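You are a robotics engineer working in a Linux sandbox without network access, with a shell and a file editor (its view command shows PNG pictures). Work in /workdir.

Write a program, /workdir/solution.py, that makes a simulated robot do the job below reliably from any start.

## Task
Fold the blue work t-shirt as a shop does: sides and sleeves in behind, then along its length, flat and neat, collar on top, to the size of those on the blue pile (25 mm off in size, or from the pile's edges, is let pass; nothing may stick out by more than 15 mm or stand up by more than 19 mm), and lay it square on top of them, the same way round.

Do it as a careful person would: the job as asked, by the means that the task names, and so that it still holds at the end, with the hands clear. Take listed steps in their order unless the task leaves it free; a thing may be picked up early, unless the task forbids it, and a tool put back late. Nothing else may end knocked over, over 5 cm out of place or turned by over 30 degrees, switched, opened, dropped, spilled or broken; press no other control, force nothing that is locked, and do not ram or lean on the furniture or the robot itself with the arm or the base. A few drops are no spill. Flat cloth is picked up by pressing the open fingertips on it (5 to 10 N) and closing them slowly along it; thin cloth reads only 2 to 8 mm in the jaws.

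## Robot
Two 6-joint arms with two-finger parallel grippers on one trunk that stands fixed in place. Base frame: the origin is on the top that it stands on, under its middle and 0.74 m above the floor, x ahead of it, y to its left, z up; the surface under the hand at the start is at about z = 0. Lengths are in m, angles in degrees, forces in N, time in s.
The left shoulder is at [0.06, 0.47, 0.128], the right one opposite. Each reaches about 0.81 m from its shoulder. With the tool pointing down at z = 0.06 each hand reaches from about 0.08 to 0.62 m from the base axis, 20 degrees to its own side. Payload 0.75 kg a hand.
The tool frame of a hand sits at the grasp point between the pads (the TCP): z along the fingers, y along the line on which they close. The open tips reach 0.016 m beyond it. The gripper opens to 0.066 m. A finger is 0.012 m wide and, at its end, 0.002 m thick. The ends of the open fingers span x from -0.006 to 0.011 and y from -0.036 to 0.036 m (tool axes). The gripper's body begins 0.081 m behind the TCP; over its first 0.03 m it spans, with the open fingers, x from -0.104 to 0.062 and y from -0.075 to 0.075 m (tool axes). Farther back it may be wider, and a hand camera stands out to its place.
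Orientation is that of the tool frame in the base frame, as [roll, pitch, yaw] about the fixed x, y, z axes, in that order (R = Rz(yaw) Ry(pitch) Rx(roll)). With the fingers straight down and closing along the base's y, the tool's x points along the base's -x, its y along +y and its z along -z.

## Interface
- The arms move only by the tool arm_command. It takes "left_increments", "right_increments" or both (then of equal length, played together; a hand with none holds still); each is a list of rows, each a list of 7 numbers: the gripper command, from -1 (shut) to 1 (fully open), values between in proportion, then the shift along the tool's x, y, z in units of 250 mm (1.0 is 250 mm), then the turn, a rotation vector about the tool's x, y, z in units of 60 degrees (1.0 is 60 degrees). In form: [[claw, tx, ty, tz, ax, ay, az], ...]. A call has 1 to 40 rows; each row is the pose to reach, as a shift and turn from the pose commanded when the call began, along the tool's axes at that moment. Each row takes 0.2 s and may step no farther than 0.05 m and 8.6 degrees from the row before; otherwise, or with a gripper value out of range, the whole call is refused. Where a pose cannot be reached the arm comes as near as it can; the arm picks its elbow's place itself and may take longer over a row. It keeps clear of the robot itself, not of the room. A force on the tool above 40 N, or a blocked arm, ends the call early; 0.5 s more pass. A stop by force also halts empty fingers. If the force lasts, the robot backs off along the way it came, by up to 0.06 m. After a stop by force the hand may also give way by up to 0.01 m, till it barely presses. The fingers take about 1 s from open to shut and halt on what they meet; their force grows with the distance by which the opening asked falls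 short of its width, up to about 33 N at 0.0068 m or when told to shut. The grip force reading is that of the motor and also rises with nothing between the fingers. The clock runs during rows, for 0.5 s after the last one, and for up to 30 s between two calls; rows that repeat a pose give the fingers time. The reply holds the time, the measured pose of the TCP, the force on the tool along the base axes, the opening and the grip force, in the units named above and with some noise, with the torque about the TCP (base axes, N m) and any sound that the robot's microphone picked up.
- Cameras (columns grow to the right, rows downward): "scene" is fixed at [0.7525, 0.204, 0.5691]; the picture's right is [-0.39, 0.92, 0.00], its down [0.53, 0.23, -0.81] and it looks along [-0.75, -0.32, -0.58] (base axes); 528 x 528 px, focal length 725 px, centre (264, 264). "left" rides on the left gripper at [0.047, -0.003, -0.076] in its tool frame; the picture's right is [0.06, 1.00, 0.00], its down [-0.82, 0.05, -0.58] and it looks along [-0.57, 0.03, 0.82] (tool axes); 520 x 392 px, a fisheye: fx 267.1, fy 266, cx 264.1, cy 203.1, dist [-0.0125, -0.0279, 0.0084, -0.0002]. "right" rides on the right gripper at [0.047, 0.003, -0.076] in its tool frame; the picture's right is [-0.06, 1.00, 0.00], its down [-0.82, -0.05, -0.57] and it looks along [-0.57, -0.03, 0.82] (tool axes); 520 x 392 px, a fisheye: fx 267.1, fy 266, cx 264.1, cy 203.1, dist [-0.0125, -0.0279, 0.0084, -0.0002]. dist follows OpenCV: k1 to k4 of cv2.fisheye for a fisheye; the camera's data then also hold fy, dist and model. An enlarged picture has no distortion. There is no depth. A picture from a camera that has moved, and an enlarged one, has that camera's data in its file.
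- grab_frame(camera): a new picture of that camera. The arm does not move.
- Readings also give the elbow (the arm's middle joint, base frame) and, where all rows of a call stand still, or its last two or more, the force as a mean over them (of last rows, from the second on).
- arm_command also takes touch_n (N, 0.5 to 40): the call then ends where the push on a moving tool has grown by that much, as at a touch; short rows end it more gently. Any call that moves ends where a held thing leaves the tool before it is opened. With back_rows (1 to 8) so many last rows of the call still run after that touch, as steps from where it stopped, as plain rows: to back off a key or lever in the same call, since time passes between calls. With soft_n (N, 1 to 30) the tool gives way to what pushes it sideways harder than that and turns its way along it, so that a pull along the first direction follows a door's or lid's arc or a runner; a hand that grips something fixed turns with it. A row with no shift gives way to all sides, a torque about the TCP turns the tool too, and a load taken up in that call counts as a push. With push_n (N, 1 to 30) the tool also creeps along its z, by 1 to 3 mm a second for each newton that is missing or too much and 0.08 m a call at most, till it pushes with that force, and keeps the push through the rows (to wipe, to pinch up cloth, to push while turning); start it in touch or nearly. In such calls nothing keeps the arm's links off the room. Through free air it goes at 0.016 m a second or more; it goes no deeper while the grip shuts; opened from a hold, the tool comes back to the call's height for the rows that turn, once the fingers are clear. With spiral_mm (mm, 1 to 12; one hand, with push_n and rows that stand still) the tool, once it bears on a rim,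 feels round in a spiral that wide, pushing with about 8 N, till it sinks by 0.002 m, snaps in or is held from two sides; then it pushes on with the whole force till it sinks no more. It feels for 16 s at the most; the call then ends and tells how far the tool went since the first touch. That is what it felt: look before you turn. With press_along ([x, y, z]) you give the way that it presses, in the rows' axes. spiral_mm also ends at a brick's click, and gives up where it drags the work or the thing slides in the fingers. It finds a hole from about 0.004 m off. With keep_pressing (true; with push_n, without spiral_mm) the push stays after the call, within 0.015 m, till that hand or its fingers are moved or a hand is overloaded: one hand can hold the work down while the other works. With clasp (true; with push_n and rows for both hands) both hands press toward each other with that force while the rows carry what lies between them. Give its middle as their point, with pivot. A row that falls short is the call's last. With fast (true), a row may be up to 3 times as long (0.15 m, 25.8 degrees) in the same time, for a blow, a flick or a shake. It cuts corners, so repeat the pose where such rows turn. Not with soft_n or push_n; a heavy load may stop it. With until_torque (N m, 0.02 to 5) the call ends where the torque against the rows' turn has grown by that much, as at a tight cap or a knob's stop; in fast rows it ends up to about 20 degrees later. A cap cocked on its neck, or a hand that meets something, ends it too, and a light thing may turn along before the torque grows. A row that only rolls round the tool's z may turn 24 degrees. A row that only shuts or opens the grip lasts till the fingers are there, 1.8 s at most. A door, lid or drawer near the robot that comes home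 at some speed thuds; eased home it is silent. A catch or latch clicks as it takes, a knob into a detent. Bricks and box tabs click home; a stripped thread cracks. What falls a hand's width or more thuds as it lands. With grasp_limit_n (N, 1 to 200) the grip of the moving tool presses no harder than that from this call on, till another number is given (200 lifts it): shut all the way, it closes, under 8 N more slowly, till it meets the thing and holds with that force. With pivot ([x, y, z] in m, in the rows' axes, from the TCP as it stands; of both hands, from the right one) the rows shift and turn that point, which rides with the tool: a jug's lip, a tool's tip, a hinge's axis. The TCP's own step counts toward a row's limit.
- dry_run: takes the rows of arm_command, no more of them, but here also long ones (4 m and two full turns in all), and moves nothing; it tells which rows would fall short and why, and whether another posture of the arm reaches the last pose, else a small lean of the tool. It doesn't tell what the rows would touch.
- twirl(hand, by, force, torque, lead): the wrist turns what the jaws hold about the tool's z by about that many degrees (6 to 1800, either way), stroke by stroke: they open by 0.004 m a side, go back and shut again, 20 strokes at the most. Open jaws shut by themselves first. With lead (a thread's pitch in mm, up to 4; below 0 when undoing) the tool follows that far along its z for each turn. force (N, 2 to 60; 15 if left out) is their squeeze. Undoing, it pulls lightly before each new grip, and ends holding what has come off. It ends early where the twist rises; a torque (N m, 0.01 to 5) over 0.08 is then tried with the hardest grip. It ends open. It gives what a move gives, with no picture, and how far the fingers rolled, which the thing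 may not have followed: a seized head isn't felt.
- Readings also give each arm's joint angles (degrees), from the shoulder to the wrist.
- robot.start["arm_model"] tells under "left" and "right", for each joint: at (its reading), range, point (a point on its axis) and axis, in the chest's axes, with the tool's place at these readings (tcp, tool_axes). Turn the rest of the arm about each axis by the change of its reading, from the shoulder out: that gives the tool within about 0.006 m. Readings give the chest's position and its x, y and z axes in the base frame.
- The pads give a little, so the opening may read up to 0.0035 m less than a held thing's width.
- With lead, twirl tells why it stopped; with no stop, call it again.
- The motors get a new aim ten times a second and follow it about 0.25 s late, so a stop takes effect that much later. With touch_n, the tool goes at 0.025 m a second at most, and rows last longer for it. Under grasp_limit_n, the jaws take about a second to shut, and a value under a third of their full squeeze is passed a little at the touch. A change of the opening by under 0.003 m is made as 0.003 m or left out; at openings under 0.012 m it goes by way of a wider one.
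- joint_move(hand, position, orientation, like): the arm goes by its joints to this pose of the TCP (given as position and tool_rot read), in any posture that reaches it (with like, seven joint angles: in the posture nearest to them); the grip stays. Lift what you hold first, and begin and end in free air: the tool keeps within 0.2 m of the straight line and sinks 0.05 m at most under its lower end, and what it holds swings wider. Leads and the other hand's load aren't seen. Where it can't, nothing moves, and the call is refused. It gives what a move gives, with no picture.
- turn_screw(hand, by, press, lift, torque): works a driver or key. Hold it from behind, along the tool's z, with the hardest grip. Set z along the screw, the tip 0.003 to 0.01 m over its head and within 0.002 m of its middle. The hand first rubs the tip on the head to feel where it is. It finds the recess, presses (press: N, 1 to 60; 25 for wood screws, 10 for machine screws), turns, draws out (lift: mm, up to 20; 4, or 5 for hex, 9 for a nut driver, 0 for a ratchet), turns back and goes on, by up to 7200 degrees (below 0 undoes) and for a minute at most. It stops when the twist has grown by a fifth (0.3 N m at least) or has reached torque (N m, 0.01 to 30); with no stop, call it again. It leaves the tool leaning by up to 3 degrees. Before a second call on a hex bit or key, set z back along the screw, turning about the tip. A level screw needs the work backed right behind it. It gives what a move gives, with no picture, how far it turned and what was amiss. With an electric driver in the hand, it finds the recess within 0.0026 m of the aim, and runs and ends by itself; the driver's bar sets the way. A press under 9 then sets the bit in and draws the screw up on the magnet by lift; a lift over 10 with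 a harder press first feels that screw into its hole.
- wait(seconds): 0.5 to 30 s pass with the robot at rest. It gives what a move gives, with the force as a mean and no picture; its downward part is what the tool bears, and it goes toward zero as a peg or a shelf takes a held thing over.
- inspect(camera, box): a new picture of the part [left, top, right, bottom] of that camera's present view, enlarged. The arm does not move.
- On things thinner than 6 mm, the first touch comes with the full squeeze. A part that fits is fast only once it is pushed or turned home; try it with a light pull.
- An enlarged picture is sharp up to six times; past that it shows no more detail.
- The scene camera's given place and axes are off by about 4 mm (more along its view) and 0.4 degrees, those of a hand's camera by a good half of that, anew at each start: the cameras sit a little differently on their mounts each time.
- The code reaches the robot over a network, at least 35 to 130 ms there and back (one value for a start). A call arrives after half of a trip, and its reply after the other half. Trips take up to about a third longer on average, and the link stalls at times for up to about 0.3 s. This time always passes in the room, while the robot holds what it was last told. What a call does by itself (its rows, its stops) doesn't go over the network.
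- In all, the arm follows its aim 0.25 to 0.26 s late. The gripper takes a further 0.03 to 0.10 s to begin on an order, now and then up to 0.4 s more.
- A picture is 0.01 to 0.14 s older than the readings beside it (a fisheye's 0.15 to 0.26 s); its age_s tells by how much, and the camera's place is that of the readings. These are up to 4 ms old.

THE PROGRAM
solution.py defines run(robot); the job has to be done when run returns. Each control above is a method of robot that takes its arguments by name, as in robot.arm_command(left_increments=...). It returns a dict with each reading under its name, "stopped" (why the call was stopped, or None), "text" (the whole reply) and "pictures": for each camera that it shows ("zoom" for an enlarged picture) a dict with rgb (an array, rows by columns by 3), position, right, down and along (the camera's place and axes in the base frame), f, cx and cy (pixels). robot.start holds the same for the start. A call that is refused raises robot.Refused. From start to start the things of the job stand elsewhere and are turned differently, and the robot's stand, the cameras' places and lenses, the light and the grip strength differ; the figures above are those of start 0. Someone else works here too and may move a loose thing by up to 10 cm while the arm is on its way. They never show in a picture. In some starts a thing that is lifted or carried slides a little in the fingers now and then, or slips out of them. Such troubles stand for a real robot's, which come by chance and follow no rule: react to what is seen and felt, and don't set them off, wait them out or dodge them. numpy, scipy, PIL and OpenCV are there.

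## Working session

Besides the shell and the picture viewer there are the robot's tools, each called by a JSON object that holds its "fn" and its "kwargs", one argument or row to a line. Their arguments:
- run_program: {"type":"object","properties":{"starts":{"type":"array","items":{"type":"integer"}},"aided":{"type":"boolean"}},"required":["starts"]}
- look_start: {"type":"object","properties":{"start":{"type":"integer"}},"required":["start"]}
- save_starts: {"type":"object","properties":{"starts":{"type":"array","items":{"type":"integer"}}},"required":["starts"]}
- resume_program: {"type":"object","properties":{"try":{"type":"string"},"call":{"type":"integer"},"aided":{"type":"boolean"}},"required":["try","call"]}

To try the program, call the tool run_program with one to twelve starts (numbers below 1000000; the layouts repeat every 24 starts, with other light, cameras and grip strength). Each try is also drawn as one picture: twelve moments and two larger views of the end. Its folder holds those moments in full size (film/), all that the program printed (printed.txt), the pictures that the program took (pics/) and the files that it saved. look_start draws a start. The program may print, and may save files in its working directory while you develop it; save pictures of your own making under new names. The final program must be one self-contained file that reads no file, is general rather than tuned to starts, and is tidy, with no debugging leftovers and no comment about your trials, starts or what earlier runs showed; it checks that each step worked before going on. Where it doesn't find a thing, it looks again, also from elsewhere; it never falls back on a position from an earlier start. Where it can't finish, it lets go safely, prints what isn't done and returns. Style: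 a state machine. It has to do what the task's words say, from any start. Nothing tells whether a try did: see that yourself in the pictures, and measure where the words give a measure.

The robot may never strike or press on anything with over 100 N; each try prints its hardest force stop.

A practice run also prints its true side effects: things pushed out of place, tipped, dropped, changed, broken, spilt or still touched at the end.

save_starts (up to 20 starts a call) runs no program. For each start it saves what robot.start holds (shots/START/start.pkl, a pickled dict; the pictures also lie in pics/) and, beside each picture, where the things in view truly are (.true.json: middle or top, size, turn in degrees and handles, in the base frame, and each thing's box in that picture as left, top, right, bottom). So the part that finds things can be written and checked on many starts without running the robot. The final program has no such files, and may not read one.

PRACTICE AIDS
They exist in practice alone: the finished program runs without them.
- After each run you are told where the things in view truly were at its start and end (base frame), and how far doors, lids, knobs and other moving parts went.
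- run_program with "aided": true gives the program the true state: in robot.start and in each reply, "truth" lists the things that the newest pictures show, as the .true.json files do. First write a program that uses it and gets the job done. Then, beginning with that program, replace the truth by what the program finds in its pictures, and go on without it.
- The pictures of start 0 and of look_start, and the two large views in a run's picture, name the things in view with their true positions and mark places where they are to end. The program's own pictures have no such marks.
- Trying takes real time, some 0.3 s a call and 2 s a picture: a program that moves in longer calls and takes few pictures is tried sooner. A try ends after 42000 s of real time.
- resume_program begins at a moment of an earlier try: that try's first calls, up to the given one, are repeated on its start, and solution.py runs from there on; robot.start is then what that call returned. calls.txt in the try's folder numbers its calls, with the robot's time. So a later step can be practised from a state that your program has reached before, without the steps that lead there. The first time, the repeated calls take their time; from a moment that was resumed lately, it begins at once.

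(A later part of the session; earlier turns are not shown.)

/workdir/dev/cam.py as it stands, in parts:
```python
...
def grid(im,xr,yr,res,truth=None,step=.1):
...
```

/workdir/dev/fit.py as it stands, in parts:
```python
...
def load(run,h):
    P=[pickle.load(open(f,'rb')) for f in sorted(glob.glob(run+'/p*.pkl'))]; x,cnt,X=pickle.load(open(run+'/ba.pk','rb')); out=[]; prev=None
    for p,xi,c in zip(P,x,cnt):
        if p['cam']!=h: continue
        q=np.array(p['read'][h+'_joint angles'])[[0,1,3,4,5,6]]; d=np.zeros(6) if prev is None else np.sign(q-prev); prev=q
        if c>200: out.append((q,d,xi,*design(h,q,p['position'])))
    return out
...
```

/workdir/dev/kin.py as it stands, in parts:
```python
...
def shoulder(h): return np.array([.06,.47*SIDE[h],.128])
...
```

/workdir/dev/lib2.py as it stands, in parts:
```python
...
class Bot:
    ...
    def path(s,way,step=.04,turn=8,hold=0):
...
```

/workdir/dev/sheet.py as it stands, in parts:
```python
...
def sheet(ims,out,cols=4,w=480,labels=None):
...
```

```bash
cd /workdir
python - <<'E'
import pickle,glob,numpy as np,json
np.set_printoptions(precision=3,suppress=True,linewidth=200)
A=[];B=[]
for d in glob.glob('shots/*'):
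    r=pickle.load(open(d+'/start.pkl','rb')); m=r['arm_model']
    A.append([*r['chest position'],*m['left']['point'][1],*m['right']['point'][1],*r['left_position'],*r['right_position'],r['pictures']['left']['f'],r['pictures']['left']['cx'],r['pictures']['left']['cy'],*r['pictures']['left']['rgb'].shape[:2],*r['left_tool_rot'][1:2],abs(r['left_tool_rot'][2]),r['left_gripper_width']])
    for g in glob.glob(d+'/pics/*.true.json'):
        for t in json.load(open(g))['things']:
            if 'folded' in t['name']: B.append([*t['size'],t['centre'][2]])
            elif 'neck' not in t: print(d,t['name'],t['centre'],t['size'])
A=np.array(A); print(A.min(0)); print(A.max(0)); print(np.unique(B,axis=0))
p=pickle.load(open(glob.glob('runs/015_start64/p*strip_scene.pkl')[0],'rb')); print(p['truth'])
E
python - <<'E'
import sys,pickle; sys.path.insert(0,'/workdir/dev')
from sheet import *
ims=[pickle.load(open(f'/workdir/shots/{s}/start.pkl','rb'))['pictures']['left']['rgb'] for s in range(24)]
sheet(ims,'/workdir/viz/s.png',6,300,[str(s) for s in range(24)])
E
```

```text
shots/22 worktop oil bottle [0.545, -0.825, 0.052] [0.039, 0.039, 0.104]
shots/22 worktop oil bottle [0.545, -0.825, 0.052] [0.039, 0.039, 0.104]
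shots/22 worktop oil bottle [0.545, -0.825, 0.052] [0.039, 0.039, 0.104]
[ -0.     -0.      0.128   0.06    0.47    0.      0.06   -0.47    0.      0.276  -0.003   0.202   0.246  -0.503   0.217 267.1   264.1   203.1   392.    520.     -0.9   179.6     0.066]
[  0.      0.      0.128   0.06    0.47    0.      0.06   -0.47    0.      0.397   0.471   0.299   0.397  -0.059   0.354 267.1   264.1   203.1   392.    520.     -0.3   180.      0.066]
[[0.286 0.372 0.02  0.009]
 [0.286 0.372 0.02  0.029]]
[{'name': 'blue work t-shirt', 'centre': [0.341, -0.157, 0.008], 'corners': [[0.483, -0.437, 0.007], [0.476, 0.201, 0.006], [0.198, 0.183, 0.002], [0.238, -0.469, 0.014]], 'top_z': 0.03, 'own_corners': [[0.398, 0.21, 0.002], [0.271, 0.199, 0.002], [0.361, -0.315, 0.001], [0.284, -0.345, 0.005]], 'lies_open': 0.49, 'neck': [0.345, -0.46, 0.002]}]
```

View /workdir/viz/s.png

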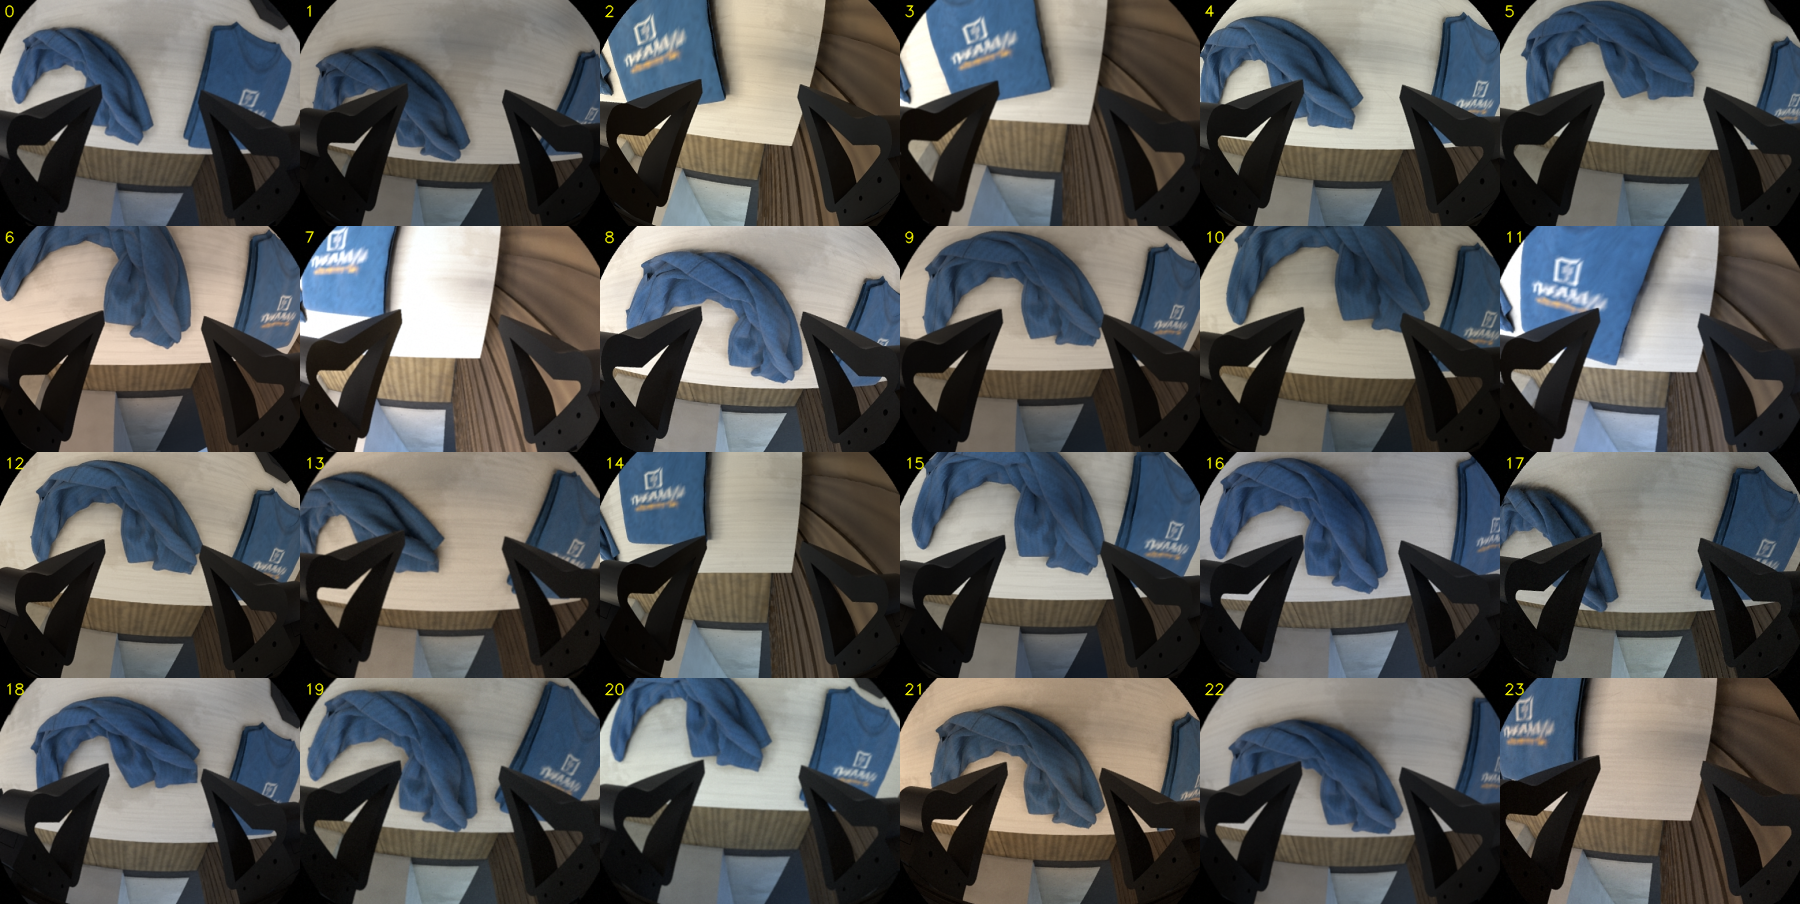

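```bash
cd /workdir && cat > dev/core.py <<'E'
import cv2
import numpy as np
from scipy.optimize import least_squares
from scipy.spatial.transform import Rotation

LEFT, RIGHT = "left", "right"
HANDS = (LEFT, RIGHT)


# ---------------------------------------------------------------- geometry

def rot_y(degrees):
    c, s = np.cos(np.radians(degrees)), np.sin(np.radians(degrees))
    return np.array([[c, 0, s], [0, 1, 0], [-s, 0, c]])


def rot_z(degrees):
    c, s = np.cos(np.radians(degrees)), np.sin(np.radians(degrees))
    return np.array([[c, -s, 0], [s, c, 0], [0, 0, 1]])


def heading(vector):
    return np.degrees(np.arctan2(vector[1], vector[0]))


def direction(degrees):
    return np.array([np.cos(np.radians(degrees)), np.sin(np.radians(degrees))])


def wrap(degrees):
    return (degrees + 180) % 360 - 180


def norm(vector):
    return float(np.linalg.norm(vector))


def unit(vector):
    return np.asarray(vector, float) / norm(vector)


def at(xy, z):
    return np.array([xy[0], xy[1], z], float)


def tool(yaw, tilt=0.0, toward=0.0):
    """Fingers down, camera facing `yaw`, then leaned so that the tips point to `toward`."""
    return rot_z(toward) @ rot_y(-tilt) @ rot_z(yaw - toward) @ np.diag([-1.0, 1.0, -1.0])


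class Arm:
    """Kinematics of one arm, with the errors of its joint readings and camera mount."""

    UPPER, FORE, HAND = np.hypot(0.3, 0.06), 0.3, 0.2
    CRANK = np.degrees(np.arctan2(0.06, 0.3))
    LOWEST = np.array([-175, -60, CRANK + 10, -175, 12, -175])
    HIGHEST = np.array([175, 70, 178, 175, 126, 175])

    def __init__(self, name, start):
        self.name = name
        self.sign = 1 if name == RIGHT else -1
        self.shoulder = np.add(start["chest position"], start["arm_model"][name]["point"][1])
        self.offsets = np.zeros(6)
        self.mount = np.zeros(6)

    def joints(self, reading):
        return np.array(reading[self.name + "_joint angles"])[[0, 1, 3, 4, 5, 6]]

    def forward(self, q):
        base = rot_z(self.sign * q[0])
        fore = base @ rot_y(q[1] + q[2])
        axes = fore @ rot_z(self.sign * q[3]) @ rot_y(q[4]) @ rot_z(self.sign * q[5])
        elbow = self.shoulder + (base @ rot_y(q[1] + self.CRANK))[:, 2] * self.UPPER
        return elbow + fore[:, 2] * self.FORE + axes[:, 2] * self.HAND, axes

    def inverse(self, place, axes):
        """Joint angles for a pose; the arm is stretched toward one that is out of reach."""
        wrist = place - axes[:, 2] * self.HAND - self.shoulder
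        cosine = (wrist @ wrist - self.UPPER ** 2 - self.FORE ** 2) / (2 * self.UPPER * self.FORE)
        bend = np.arccos(np.clip(cosine, -1, 1))
        pitch = np.degrees(np.arctan2(norm(wrist[:2]), wrist[2])
                           - np.arctan2(self.FORE * np.sin(bend), self.UPPER + self.FORE * np.cos(bend)))
        rest = (rot_z(heading(wrist)) @ rot_y(pitch + np.degrees(bend))).T @ axes
        return np.array([self.sign * heading(wrist), pitch - self.CRANK, np.degrees(bend) + self.CRANK,
                         self.sign * heading(rest[:, 2]), np.degrees(np.arccos(np.clip(rest[2, 2], -1, 1))),
                         self.sign * heading([-rest[2, 0], rest[2, 1]])])

    def room(self, place, axes):
        """Degrees left to the nearest joint limit; below zero the pose is out of reach."""
        q = self.inverse(place, axes) - self.offsets
        return min((q - self.LOWEST).min(), (self.HIGHEST - q).min())

    def motor_pose(self, place, axes):
        """The pose that the motors read when the tool truly has the given one."""
        return self.forward(self.inverse(place, axes) - self.offsets)

    def corrected(self, q, place, axes):
        """The true pose of something that rides on the tool and is read at the given pose."""
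        read_place, read_axes = self.forward(q)
        true_place, true_axes = self.forward(q + self.offsets)
        turn = true_axes @ read_axes.T
        return true_place + turn @ (place - read_place), turn @ axes

    def radius(self, xy):
        return norm(np.asarray(xy)[:2] - self.shoulder[:2])

    def azimuth(self, xy):
        return heading(np.asarray(xy)[:2] - self.shoulder[:2])

    def leaning(self, place, yaw=None, toward=None, least=0):
        """The most upright tool that reaches a place with room to spare."""
        outward = self.azimuth(place)
        options = [tool(outward if yaw is None else yaw, tilt, outward if toward is None else toward)
                   for tilt in range(least, 92, 2)]
        return max(options, key=lambda axes: min(self.room(place, axes), 6))


# ------------------------------------------------------------------ vision

class Grid:
    """A raster over the table: rows run along x, columns along y."""

    def __init__(self, x_range, y_range, cell):
        self.origin, self.cell = np.array([x_range[0], y_range[0]]), cell
        self.xy = np.stack(np.meshgrid(np.arange(*x_range, cell), np.arange(*y_range, cell), indexing="ij"), -1)

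    def to_world(self, pixels):
        return self.origin + np.asarray(pixels, float)[..., ::-1] * self.cell

    def sample(self, image, xy):
        index = np.rint((np.asarray(xy) - self.origin) / self.cell).astype(int)
        index = np.clip(index, 0, np.array(image.shape[:2]) - 1)
        return image[index[..., 0], index[..., 1]]


def disc(radius):
    return cv2.getStructuringElement(cv2.MORPH_ELLIPSE, (2 * radius + 1, 2 * radius + 1))


def grow(mask, radius):
    return cv2.dilate(mask.astype(np.uint8), disc(radius)) > 0


def shrink(mask, radius):
    return cv2.erode(mask.astype(np.uint8), disc(radius)) > 0


class View:
    """A picture of a hand camera, placed by the calibrated arm."""

    FIELD = 262

    def __init__(self, arm, picture, reading):
        self.arm, self.q = arm, arm.joints(reading)
        self.rgb = np.asarray(picture["rgb"])
        self.read_place = np.array(picture["position"], float)
        self.read_axes = np.array([picture["right"], picture["down"], picture["along"]], float).T
        self.focal = np.array([picture["f"], picture["fy"]])
        self.centre = np.array([picture["cx"], picture["cy"]]) - 0.5
        self.dist = np.array(picture["dist"])
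        self.clear = self._clear_of_fingers(reading[arm.name + "_gripper_width"])

    def _clear_of_fingers(self, opening):
        rows, columns = np.mgrid[:self.rgb.shape[0], :self.rgb.shape[1]]
        u, v = columns - self.centre[0], rows - self.centre[1]
        side = np.abs(u - (0.06 * v + 2) * -self.arm.sign)
        tip = 1250 * opening
        fingers = (side > tip - 16 + 0.15 * (v + 55)) & (v > -66 + 0.3 * np.clip(side - tip, 0, 130))
        return (np.hypot(u, v) < self.FIELD) & ~fingers

    def pose(self):
        mount = self.arm.mount
        return self.arm.corrected(self.q, self.read_place + self.read_axes @ mount[3:],
                                  self.read_axes @ Rotation.from_rotvec(mount[:3]).as_matrix())

    def _spread(self, angle):
        return np.polyval(np.r_[self.dist[::-1], 1], angle ** 2)

    def project(self, xy, z):
        place, axes = self.pose()
        seen = (xy - place[:2]) @ axes[:2] + (z - place[2]) * axes[2]
        across = np.hypot(seen[..., 0], seen[..., 1]) + 1e-9
        angle = np.minimum(np.arctan2(across, seen[..., 2]), 1.3)
        return self.centre + self.focal * seen[..., :2] * (angle * self._spread(angle) / across)[..., None]

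    def rays(self, pixels):
        """Unit rays in the camera's own axes."""
        flat = (pixels - self.centre) / self.focal
        radius = angle = np.linalg.norm(flat, axis=-1) + 1e-9
        for _ in range(8):
            angle = radius / self._spread(angle)
        return np.column_stack([flat * (np.sin(angle) / radius)[:, None], np.cos(angle)])

    def from_above(self, grid, z):
        """The picture laid onto the plane at height z, and where it is valid."""
        pixels = self.project(grid.xy, z).astype(np.float32)
        valid = cv2.remap(self.clear.astype(np.uint8), pixels, None, cv2.INTER_NEAREST) > 0
        return cv2.remap(self.rgb, pixels, None, cv2.INTER_LINEAR), valid


def blueness(rgb):
    rgb = rgb.astype(np.float32)
    return (rgb[..., 2] - rgb[..., 0]) / (rgb[..., 2] + rgb[..., 0] + 20)


class Calibration:
    """Finds the arms' joint errors from features that several views of the table share."""

    GRID = Grid((-0.08, 0.64), (-0.8, 0.8), 0.0015)
    PLANE = 0.015
    SPREAD = np.tile(np.r_[1.5, 0.5, 0.5, 3, 3, 3, [0.004] * 3, [0.002] * 3], 2)

    def __init__(self, arms, views):
        self.arms, self.views = arms, views

    def solve(self):
        """Sets the errors in the arms; returns the fewest good matches that an arm has."""
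        errors = np.concatenate([np.r_[arm.offsets, arm.mount] for arm in self.arms]) / self.SPREAD
        for gate, scales in ((0.12, (0.02, 0.005, 0.002)), (0.02, (0.002, 0.001))):
            self._match(gate)
            if len(self.bare) < 20:
                return 0
            for scale in scales:
                errors = least_squares(self._residuals, errors, args=(scale,), max_nfev=12).x
            self._apply(errors)
        good = np.abs(self._misses()[0]) < 0.002
        owner = np.array([view.arm.name for view in self.views])[self.pairs]
        return min(int((good & (owner == arm.name).any(1)).sum()) for arm in self.arms)

    def _apply(self, errors):
        for arm, own in zip(self.arms, (errors * self.SPREAD).reshape(2, 12)):
            arm.offsets, arm.mount = own[:6], own[6:]

    def _features(self, view):
        rgb, valid = view.from_above(self.GRID, self.PLANE)
        grey = np.log(cv2.cvtColor(rgb, cv2.COLOR_RGB2GRAY).astype(np.float32) + 12) * valid
        mean = cv2.blur(grey, (61, 61)) / (cv2.blur(valid.astype(np.float32), (61, 61)) + 1e-3)
        image = (128 + 127 * np.tanh(3 * (grey - mean) * valid)).astype(np.uint8)
        sift = cv2.SIFT_create(2500, contrastThreshold=0.006)
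        found = {point.pt: point for point in sift.detect(image, shrink(valid, 6).astype(np.uint8))
                 if point.size > 3}
        for point in found.values():
            point.angle = 0
        points, descriptors = sift.compute(image, list(found.values()))
        if not points:
            return None
        xy = self.GRID.to_world([point.pt for point in points])
        bare = self.GRID.sample(~grow(valid & (blueness(rgb) > 0.15), 16), xy)
        return xy, view.rays(view.project(xy, self.PLANE)), descriptors, bare

    def _match(self, gate):
        features = [self._features(view) for view in self.views]
        usable = [i for i, found in enumerate(features) if found is not None]
        pairs, rays, bare = [], [], []
        for i, j in ((i, j) for i in usable for j in usable if j < i):
            (xy_a, rays_a, text_a, bare_a), (xy_b, rays_b, text_b, bare_b) = features[i], features[j]
            cost = (text_a ** 2).sum(1)[:, None] + (text_b ** 2).sum(1) - 2 * text_a @ text_b.T
            cost[np.hypot(xy_a[:, :1] - xy_b[:, 0], xy_a[:, 1:] - xy_b[:, 1]) > gate] = 1e6
            a, b = np.arange(len(cost)), cost.argmin(1)
            best, mutual = cost[a, b], cost.argmin(0)[b] == a
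            cost[a, b] = 1e6
            keep = mutual & (best < 0.64 * cost.min(1)) & (best < 230 ** 2)
            a, b = a[keep], b[keep]
            if gate > 0.05 and len(a) >= 10:
                keep = cv2.estimateAffine2D(xy_a[a] * 1000, xy_b[b] * 1000, ransacReprojThreshold=10)[1]
                a, b = a[keep.ravel() > 0], b[keep.ravel() > 0]
            if len(a) >= 10:
                pairs += [(i, j)] * len(a)
                rays += zip(rays_a[a], rays_b[b])
                bare += list(bare_a[a] & bare_b[b])
        self.pairs, self.rays, self.bare = np.array(pairs), np.array(rays), np.array(bare)

    def _misses(self):
        """By what angle each pair of rays misses, and how far off the table's plane they meet."""
        places, axes = (np.array(part)[self.pairs] for part in zip(*(view.pose() for view in self.views)))
        rays = np.einsum("nkij,nkj->nki", axes, self.rays)
        lengths = -places[..., 2] / rays[..., 2]
        base = places[:, 1] - places[:, 0]
        normal = np.cross(base, rays[:, 0] + rays[:, 1])
        normal /= np.linalg.norm(normal, axis=1, keepdims=True)
        apart = (places + rays * lengths[..., None])[..., :2]
        along = np.cross(normal, [0, 0, 1])[:, :2]
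        return (((rays[:, 0] - rays[:, 1]) * normal).sum(1),
                ((apart[:, 0] - apart[:, 1]) * along).sum(1) * (-rays[..., 2] / lengths).min(1) * self.bare)

    def _residuals(self, errors, scale):
        self._apply(errors)
        misses = np.concatenate(self._misses()) / scale
        return np.r_[0.4 * np.sign(misses) * np.sqrt(np.log1p(misses ** 2)), errors]
E
cat > dev/t2.py <<'E'
import sys,glob,pickle,time; sys.path.insert(0,'/workdir/dev')
from core import *
np.set_printoptions(precision=2,suppress=True,linewidth=200)
def load(run,sel=None):
    st=pickle.load(open('/workdir/shots/218/start.pkl','rb')); arms={h:Arm(h,st) for h in HANDS}
    P=[pickle.load(open(f,'rb')) for f in sorted(glob.glob(f'/workdir/runs/{run}/p*.pkl'))]; P=[p for p in P if p['cam']!='scene']
    if sel is not None: P=[P[2*i+k] for i in sel for k in(0,1)]
    return arms,[View(arms[p['cam']],p,p['read']) for p in P],P
if __name__=='__main__':
  for run in ('016_start218','016_start171','016_start179','016_start74'):
    ref=None
    for sel in ([0,1,3,4,5,6,7,8,9,10,11,19,20,21,23,24,25,27,28,29],[0,5,6,9,11],[0,3,6,10,29],[0,7,11]):
        arms,V,P=load(run,sel); t=time.time(); c=Calibration(list(arms.values()),V); n=c.solve()
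        pts=[(h,np.array([x,y*-arms[h].sign,.02])) for h in HANDS for x,y in((.2,-.1),(.45,.05),(.5,.3),(.3,.5))]
        pos=np.array([arms[h].motor_pose(p,arms[h].leaning(p))[0]-p for h,p in pts])*1000
        if ref is None: ref=pos
        print(run[-3:],len(sel),n,c.bare.sum(),'%.1fs'%(time.time()-t),arms[LEFT].offsets,arms[RIGHT].offsets,'dev mm',abs(pos-ref).max(0),flush=True)
        if len(sel)>10: pickle.dump({h:(a.offsets,a.mount) for h,a in arms.items()},open(f'/workdir/runs/{run}/cal.pk','wb')); print('    mount',*[np.r_[np.degrees(a.mount[:3]),a.mount[3:]*1000] for a in arms.values()])
E
python dev/t2.py
python - <<'E'
import sys,pickle,glob; sys.path.insert(0,'/workdir/dev')
from core import *; from sheet import sheet
st=pickle.load(open('/workdir/shots/218/start.pkl','rb')); ims=[]
for f in [*sorted(glob.glob('/workdir/runs/015_start64/p*t.pkl'))[:8],*sorted(glob.glob('/workdir/runs/015_start171/p*t.pkl'))[:4]]:
    p=pickle.load(open(f,'rb')); v=View(Arm(p['cam'],st),p,p['read']); im=v.rgb.copy(); im[~v.clear]=im[~v.clear]//2+[100,0,0]; ims.append(im)
sheet(ims,'/workdir/viz/s.png',4,400)
E
```

```text
218 20 4079 8114 33.6s [-1.93  0.51  0.18  3.64 -0.18  0.28] [ 1.71  0.83 -0.29 -3.77 -2.99 -0.69] dev mm [0. 0. 0.]
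    mount [ 0.23 -0.14 -0.24 -0.09  1.33 -1.92] [ 0.08  0.37  0.25 -0.69  0.54  1.76]
218 5 285 566 5.4s [-1.53  0.26  0.01  3.45 -0.1   0.44] [ 0.76  0.48 -0.49 -3.27 -2.5  -1.35] dev mm [7.44 5.5  4.64]
218 5 238 734 5.3s [-1.79  0.08 -0.05  3.54  0.24  0.39] [ 1.37  0.69 -0.04 -3.64 -2.86 -0.72] dev mm [2.54 2.83 5.63]
218 3 127 253 3.0s [-1.84  0.27 -0.    3.67  0.23  0.56] [ 1.53  0.35 -0.2  -3.57 -2.77 -0.67] dev mm [1.11 0.9  4.41]
171 20 4760 12964 33.5s [-0.5   0.43  0.28  1.74 -1.31 -1.  ] [-1.01  0.42 -0.15  2.35  0.2  -2.17] dev mm [0. 0. 0.]
    mount [ 0.15  0.22  0.13 -0.37  2.6  -0.03] [ 0.18 -0.06 -0.02 -1.65 -3.42  5.06]
171 5 405 922 5.3s [ 0.33  0.59  0.34  1.17 -1.41 -0.36] [-0.95  0.17  0.17  2.37  0.04 -2.05] dev mm [6.34 4.63 1.91]
171 5 417 1152 5.0s [ 0.01  0.42  0.04  1.61 -1.1  -0.63] [-1.02  0.33  0.42  2.37 -0.11 -1.94] dev mm [4.59 3.81 2.05]
171 3 192 421 3.0s [-0.19  0.34  0.21  1.56 -1.04 -0.65] [-0.47  0.81  0.35  2.03 -0.39 -1.6 ] dev mm [4.38 2.69 6.55]
179 20 4361 12397 33.2s [-0.51  0.35  0.16  2.37  0.72 -3.39] [-0.09  0.07  0.12 -1.61  3.45 -0.19] dev mm [0. 0. 0.]
    mount [ 0.15  0.12  0.06 -0.94  2.8  -1.26] [ 0.22 -0.02 -0.04 -1.   -2.71  1.01]
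179 5 334 880 5.2s [-0.69  0.08  0.38  2.42  0.64 -3.48] [-0.02 -0.16 -0.18 -1.74  3.82 -0.28] dev mm [1.67 1.46 3.97]
179 5 338 883 5.1s [-0.02  0.2   0.21  2.31  0.96 -3.21] [ 0.44  0.76  0.23 -1.7   3.35  0.63] dev mm [5.49 3.44 7.79]
179 3 172 275 2.9s [-0.35 -0.01 -0.04  2.26  1.45 -2.95] [ 0.6   0.47  0.41 -1.8   3.15  0.22] dev mm [6.6  4.42 5.69]
t74 20 7363 13019 33.0s [-1.93  0.08  0.61  3.73 -0.4   0.05] [ 1.7   0.82 -0.46 -3.76 -2.94 -0.47] dev mm [0. 0. 0.]
    mount [ 0.06  0.07  0.08 -1.48  5.67 -3.86] [-0.22  0.03  0.05 -1.18 -1.31  3.28]
t74 5 635 1055 5.5s [-1.71  0.08  0.4   3.59 -0.27  0.07] [ 1.51  0.55 -0.66 -3.78 -2.48 -0.52] dev mm [1.9  1.64 3.81]
t74 5 618 1212 4.9s [-1.76  0.02  0.05  3.59  0.05  0.13] [ 1.51  0.77 -0.28 -3.67 -2.93 -0.52] dev mm [2.6  1.6  3.55]
t74 3 285 430 3.0s [-1.33 -0.03 -0.19  3.51  0.47  0.33] [ 1.71  0.43 -0.22 -3.54 -2.78 -0.02] dev mm [5.22 4.63 5.39]
```

View /workdir/viz/s.png

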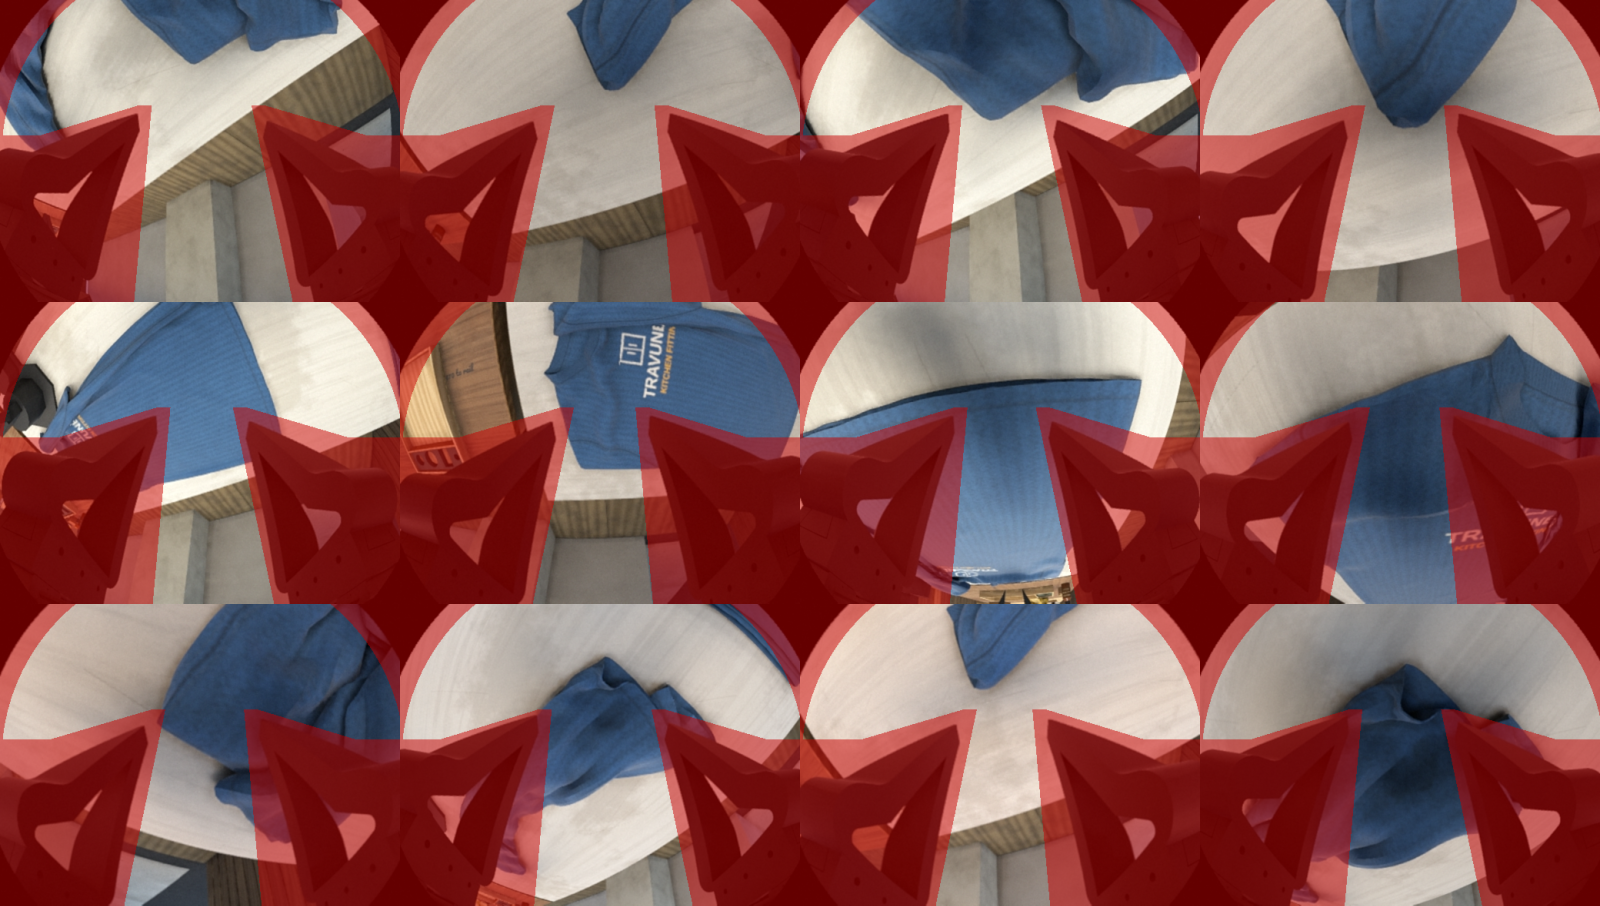

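```bash
cd /workdir && sed -i 's/side = np.abs(u - (0.06 \* v + 2) \* -self.arm.sign)/side = np.abs(u - (0.06 * v + 2) * self.arm.sign * 0.5)/' dev/core.py && cat > dev/t3.py <<'E'
from t2 import *
from sheet import sheet; import cam
ims=[]
for run in ('016_start218','016_start179'):
    arms,V,P=load(run)
    for h,(o,m) in pickle.load(open(f'/workdir/runs/{run}/cal.pk','rb')).items(): arms[h].offsets,arms[h].mount=o,m
    tr=[t for p in P for t in p['truth'] if 'folded' in t['name']]; tr=list({tuple(t['centre']):t for t in tr}.values())
    c=max(tr,key=lambda t:t['centre'][2])['centre']; xr,yr=(c[0]-.25,c[0]+.25),(c[1]-.22,c[1]+.22); G=Grid(xr,yr,.0008)
    for z in(.039,):
        A=[v.from_above(G,z) for v in V if v.arm.name==LEFT and np.hypot(*(v.pose()[0][:2]-c[:2]))<.3]
        S=np.array([np.where(m[...,None],a,np.nan) for a,m in A],np.float32)
        ims.append(cam.grid(np.nan_to_num(np.nanmedian(S,0)).astype(np.uint8),xr,yr,.0008,tr))
        ims.append(cam.grid(np.nan_to_num(np.nanmax(S,0)).astype(np.uint8),xr,yr,.0008,tr))
    xr,yr=(.13,.63),(-.47,.1); G=Grid(xr,yr,.001)
    A=[v.from_above(G,.003) for v in V if np.hypot(*(v.pose()[0][:2]-[.35,-.2]))<.3]
    S=np.array([np.where(m[...,None],a,np.nan) for a,m in A],np.float32)
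    ims.append(cam.grid(np.nan_to_num(np.nanpercentile(S[:,::2,::2],80,0)).astype(np.uint8),xr,yr,.002,[t for t in P[1]['truth'] if 'neck' in t]))
sheet(ims,'/workdir/viz/s.png',3,560)
E
cd dev && python t3.py 2>&1 | grep -v -i -e warn -e ims.app -e return
```

```text
(no output)
```

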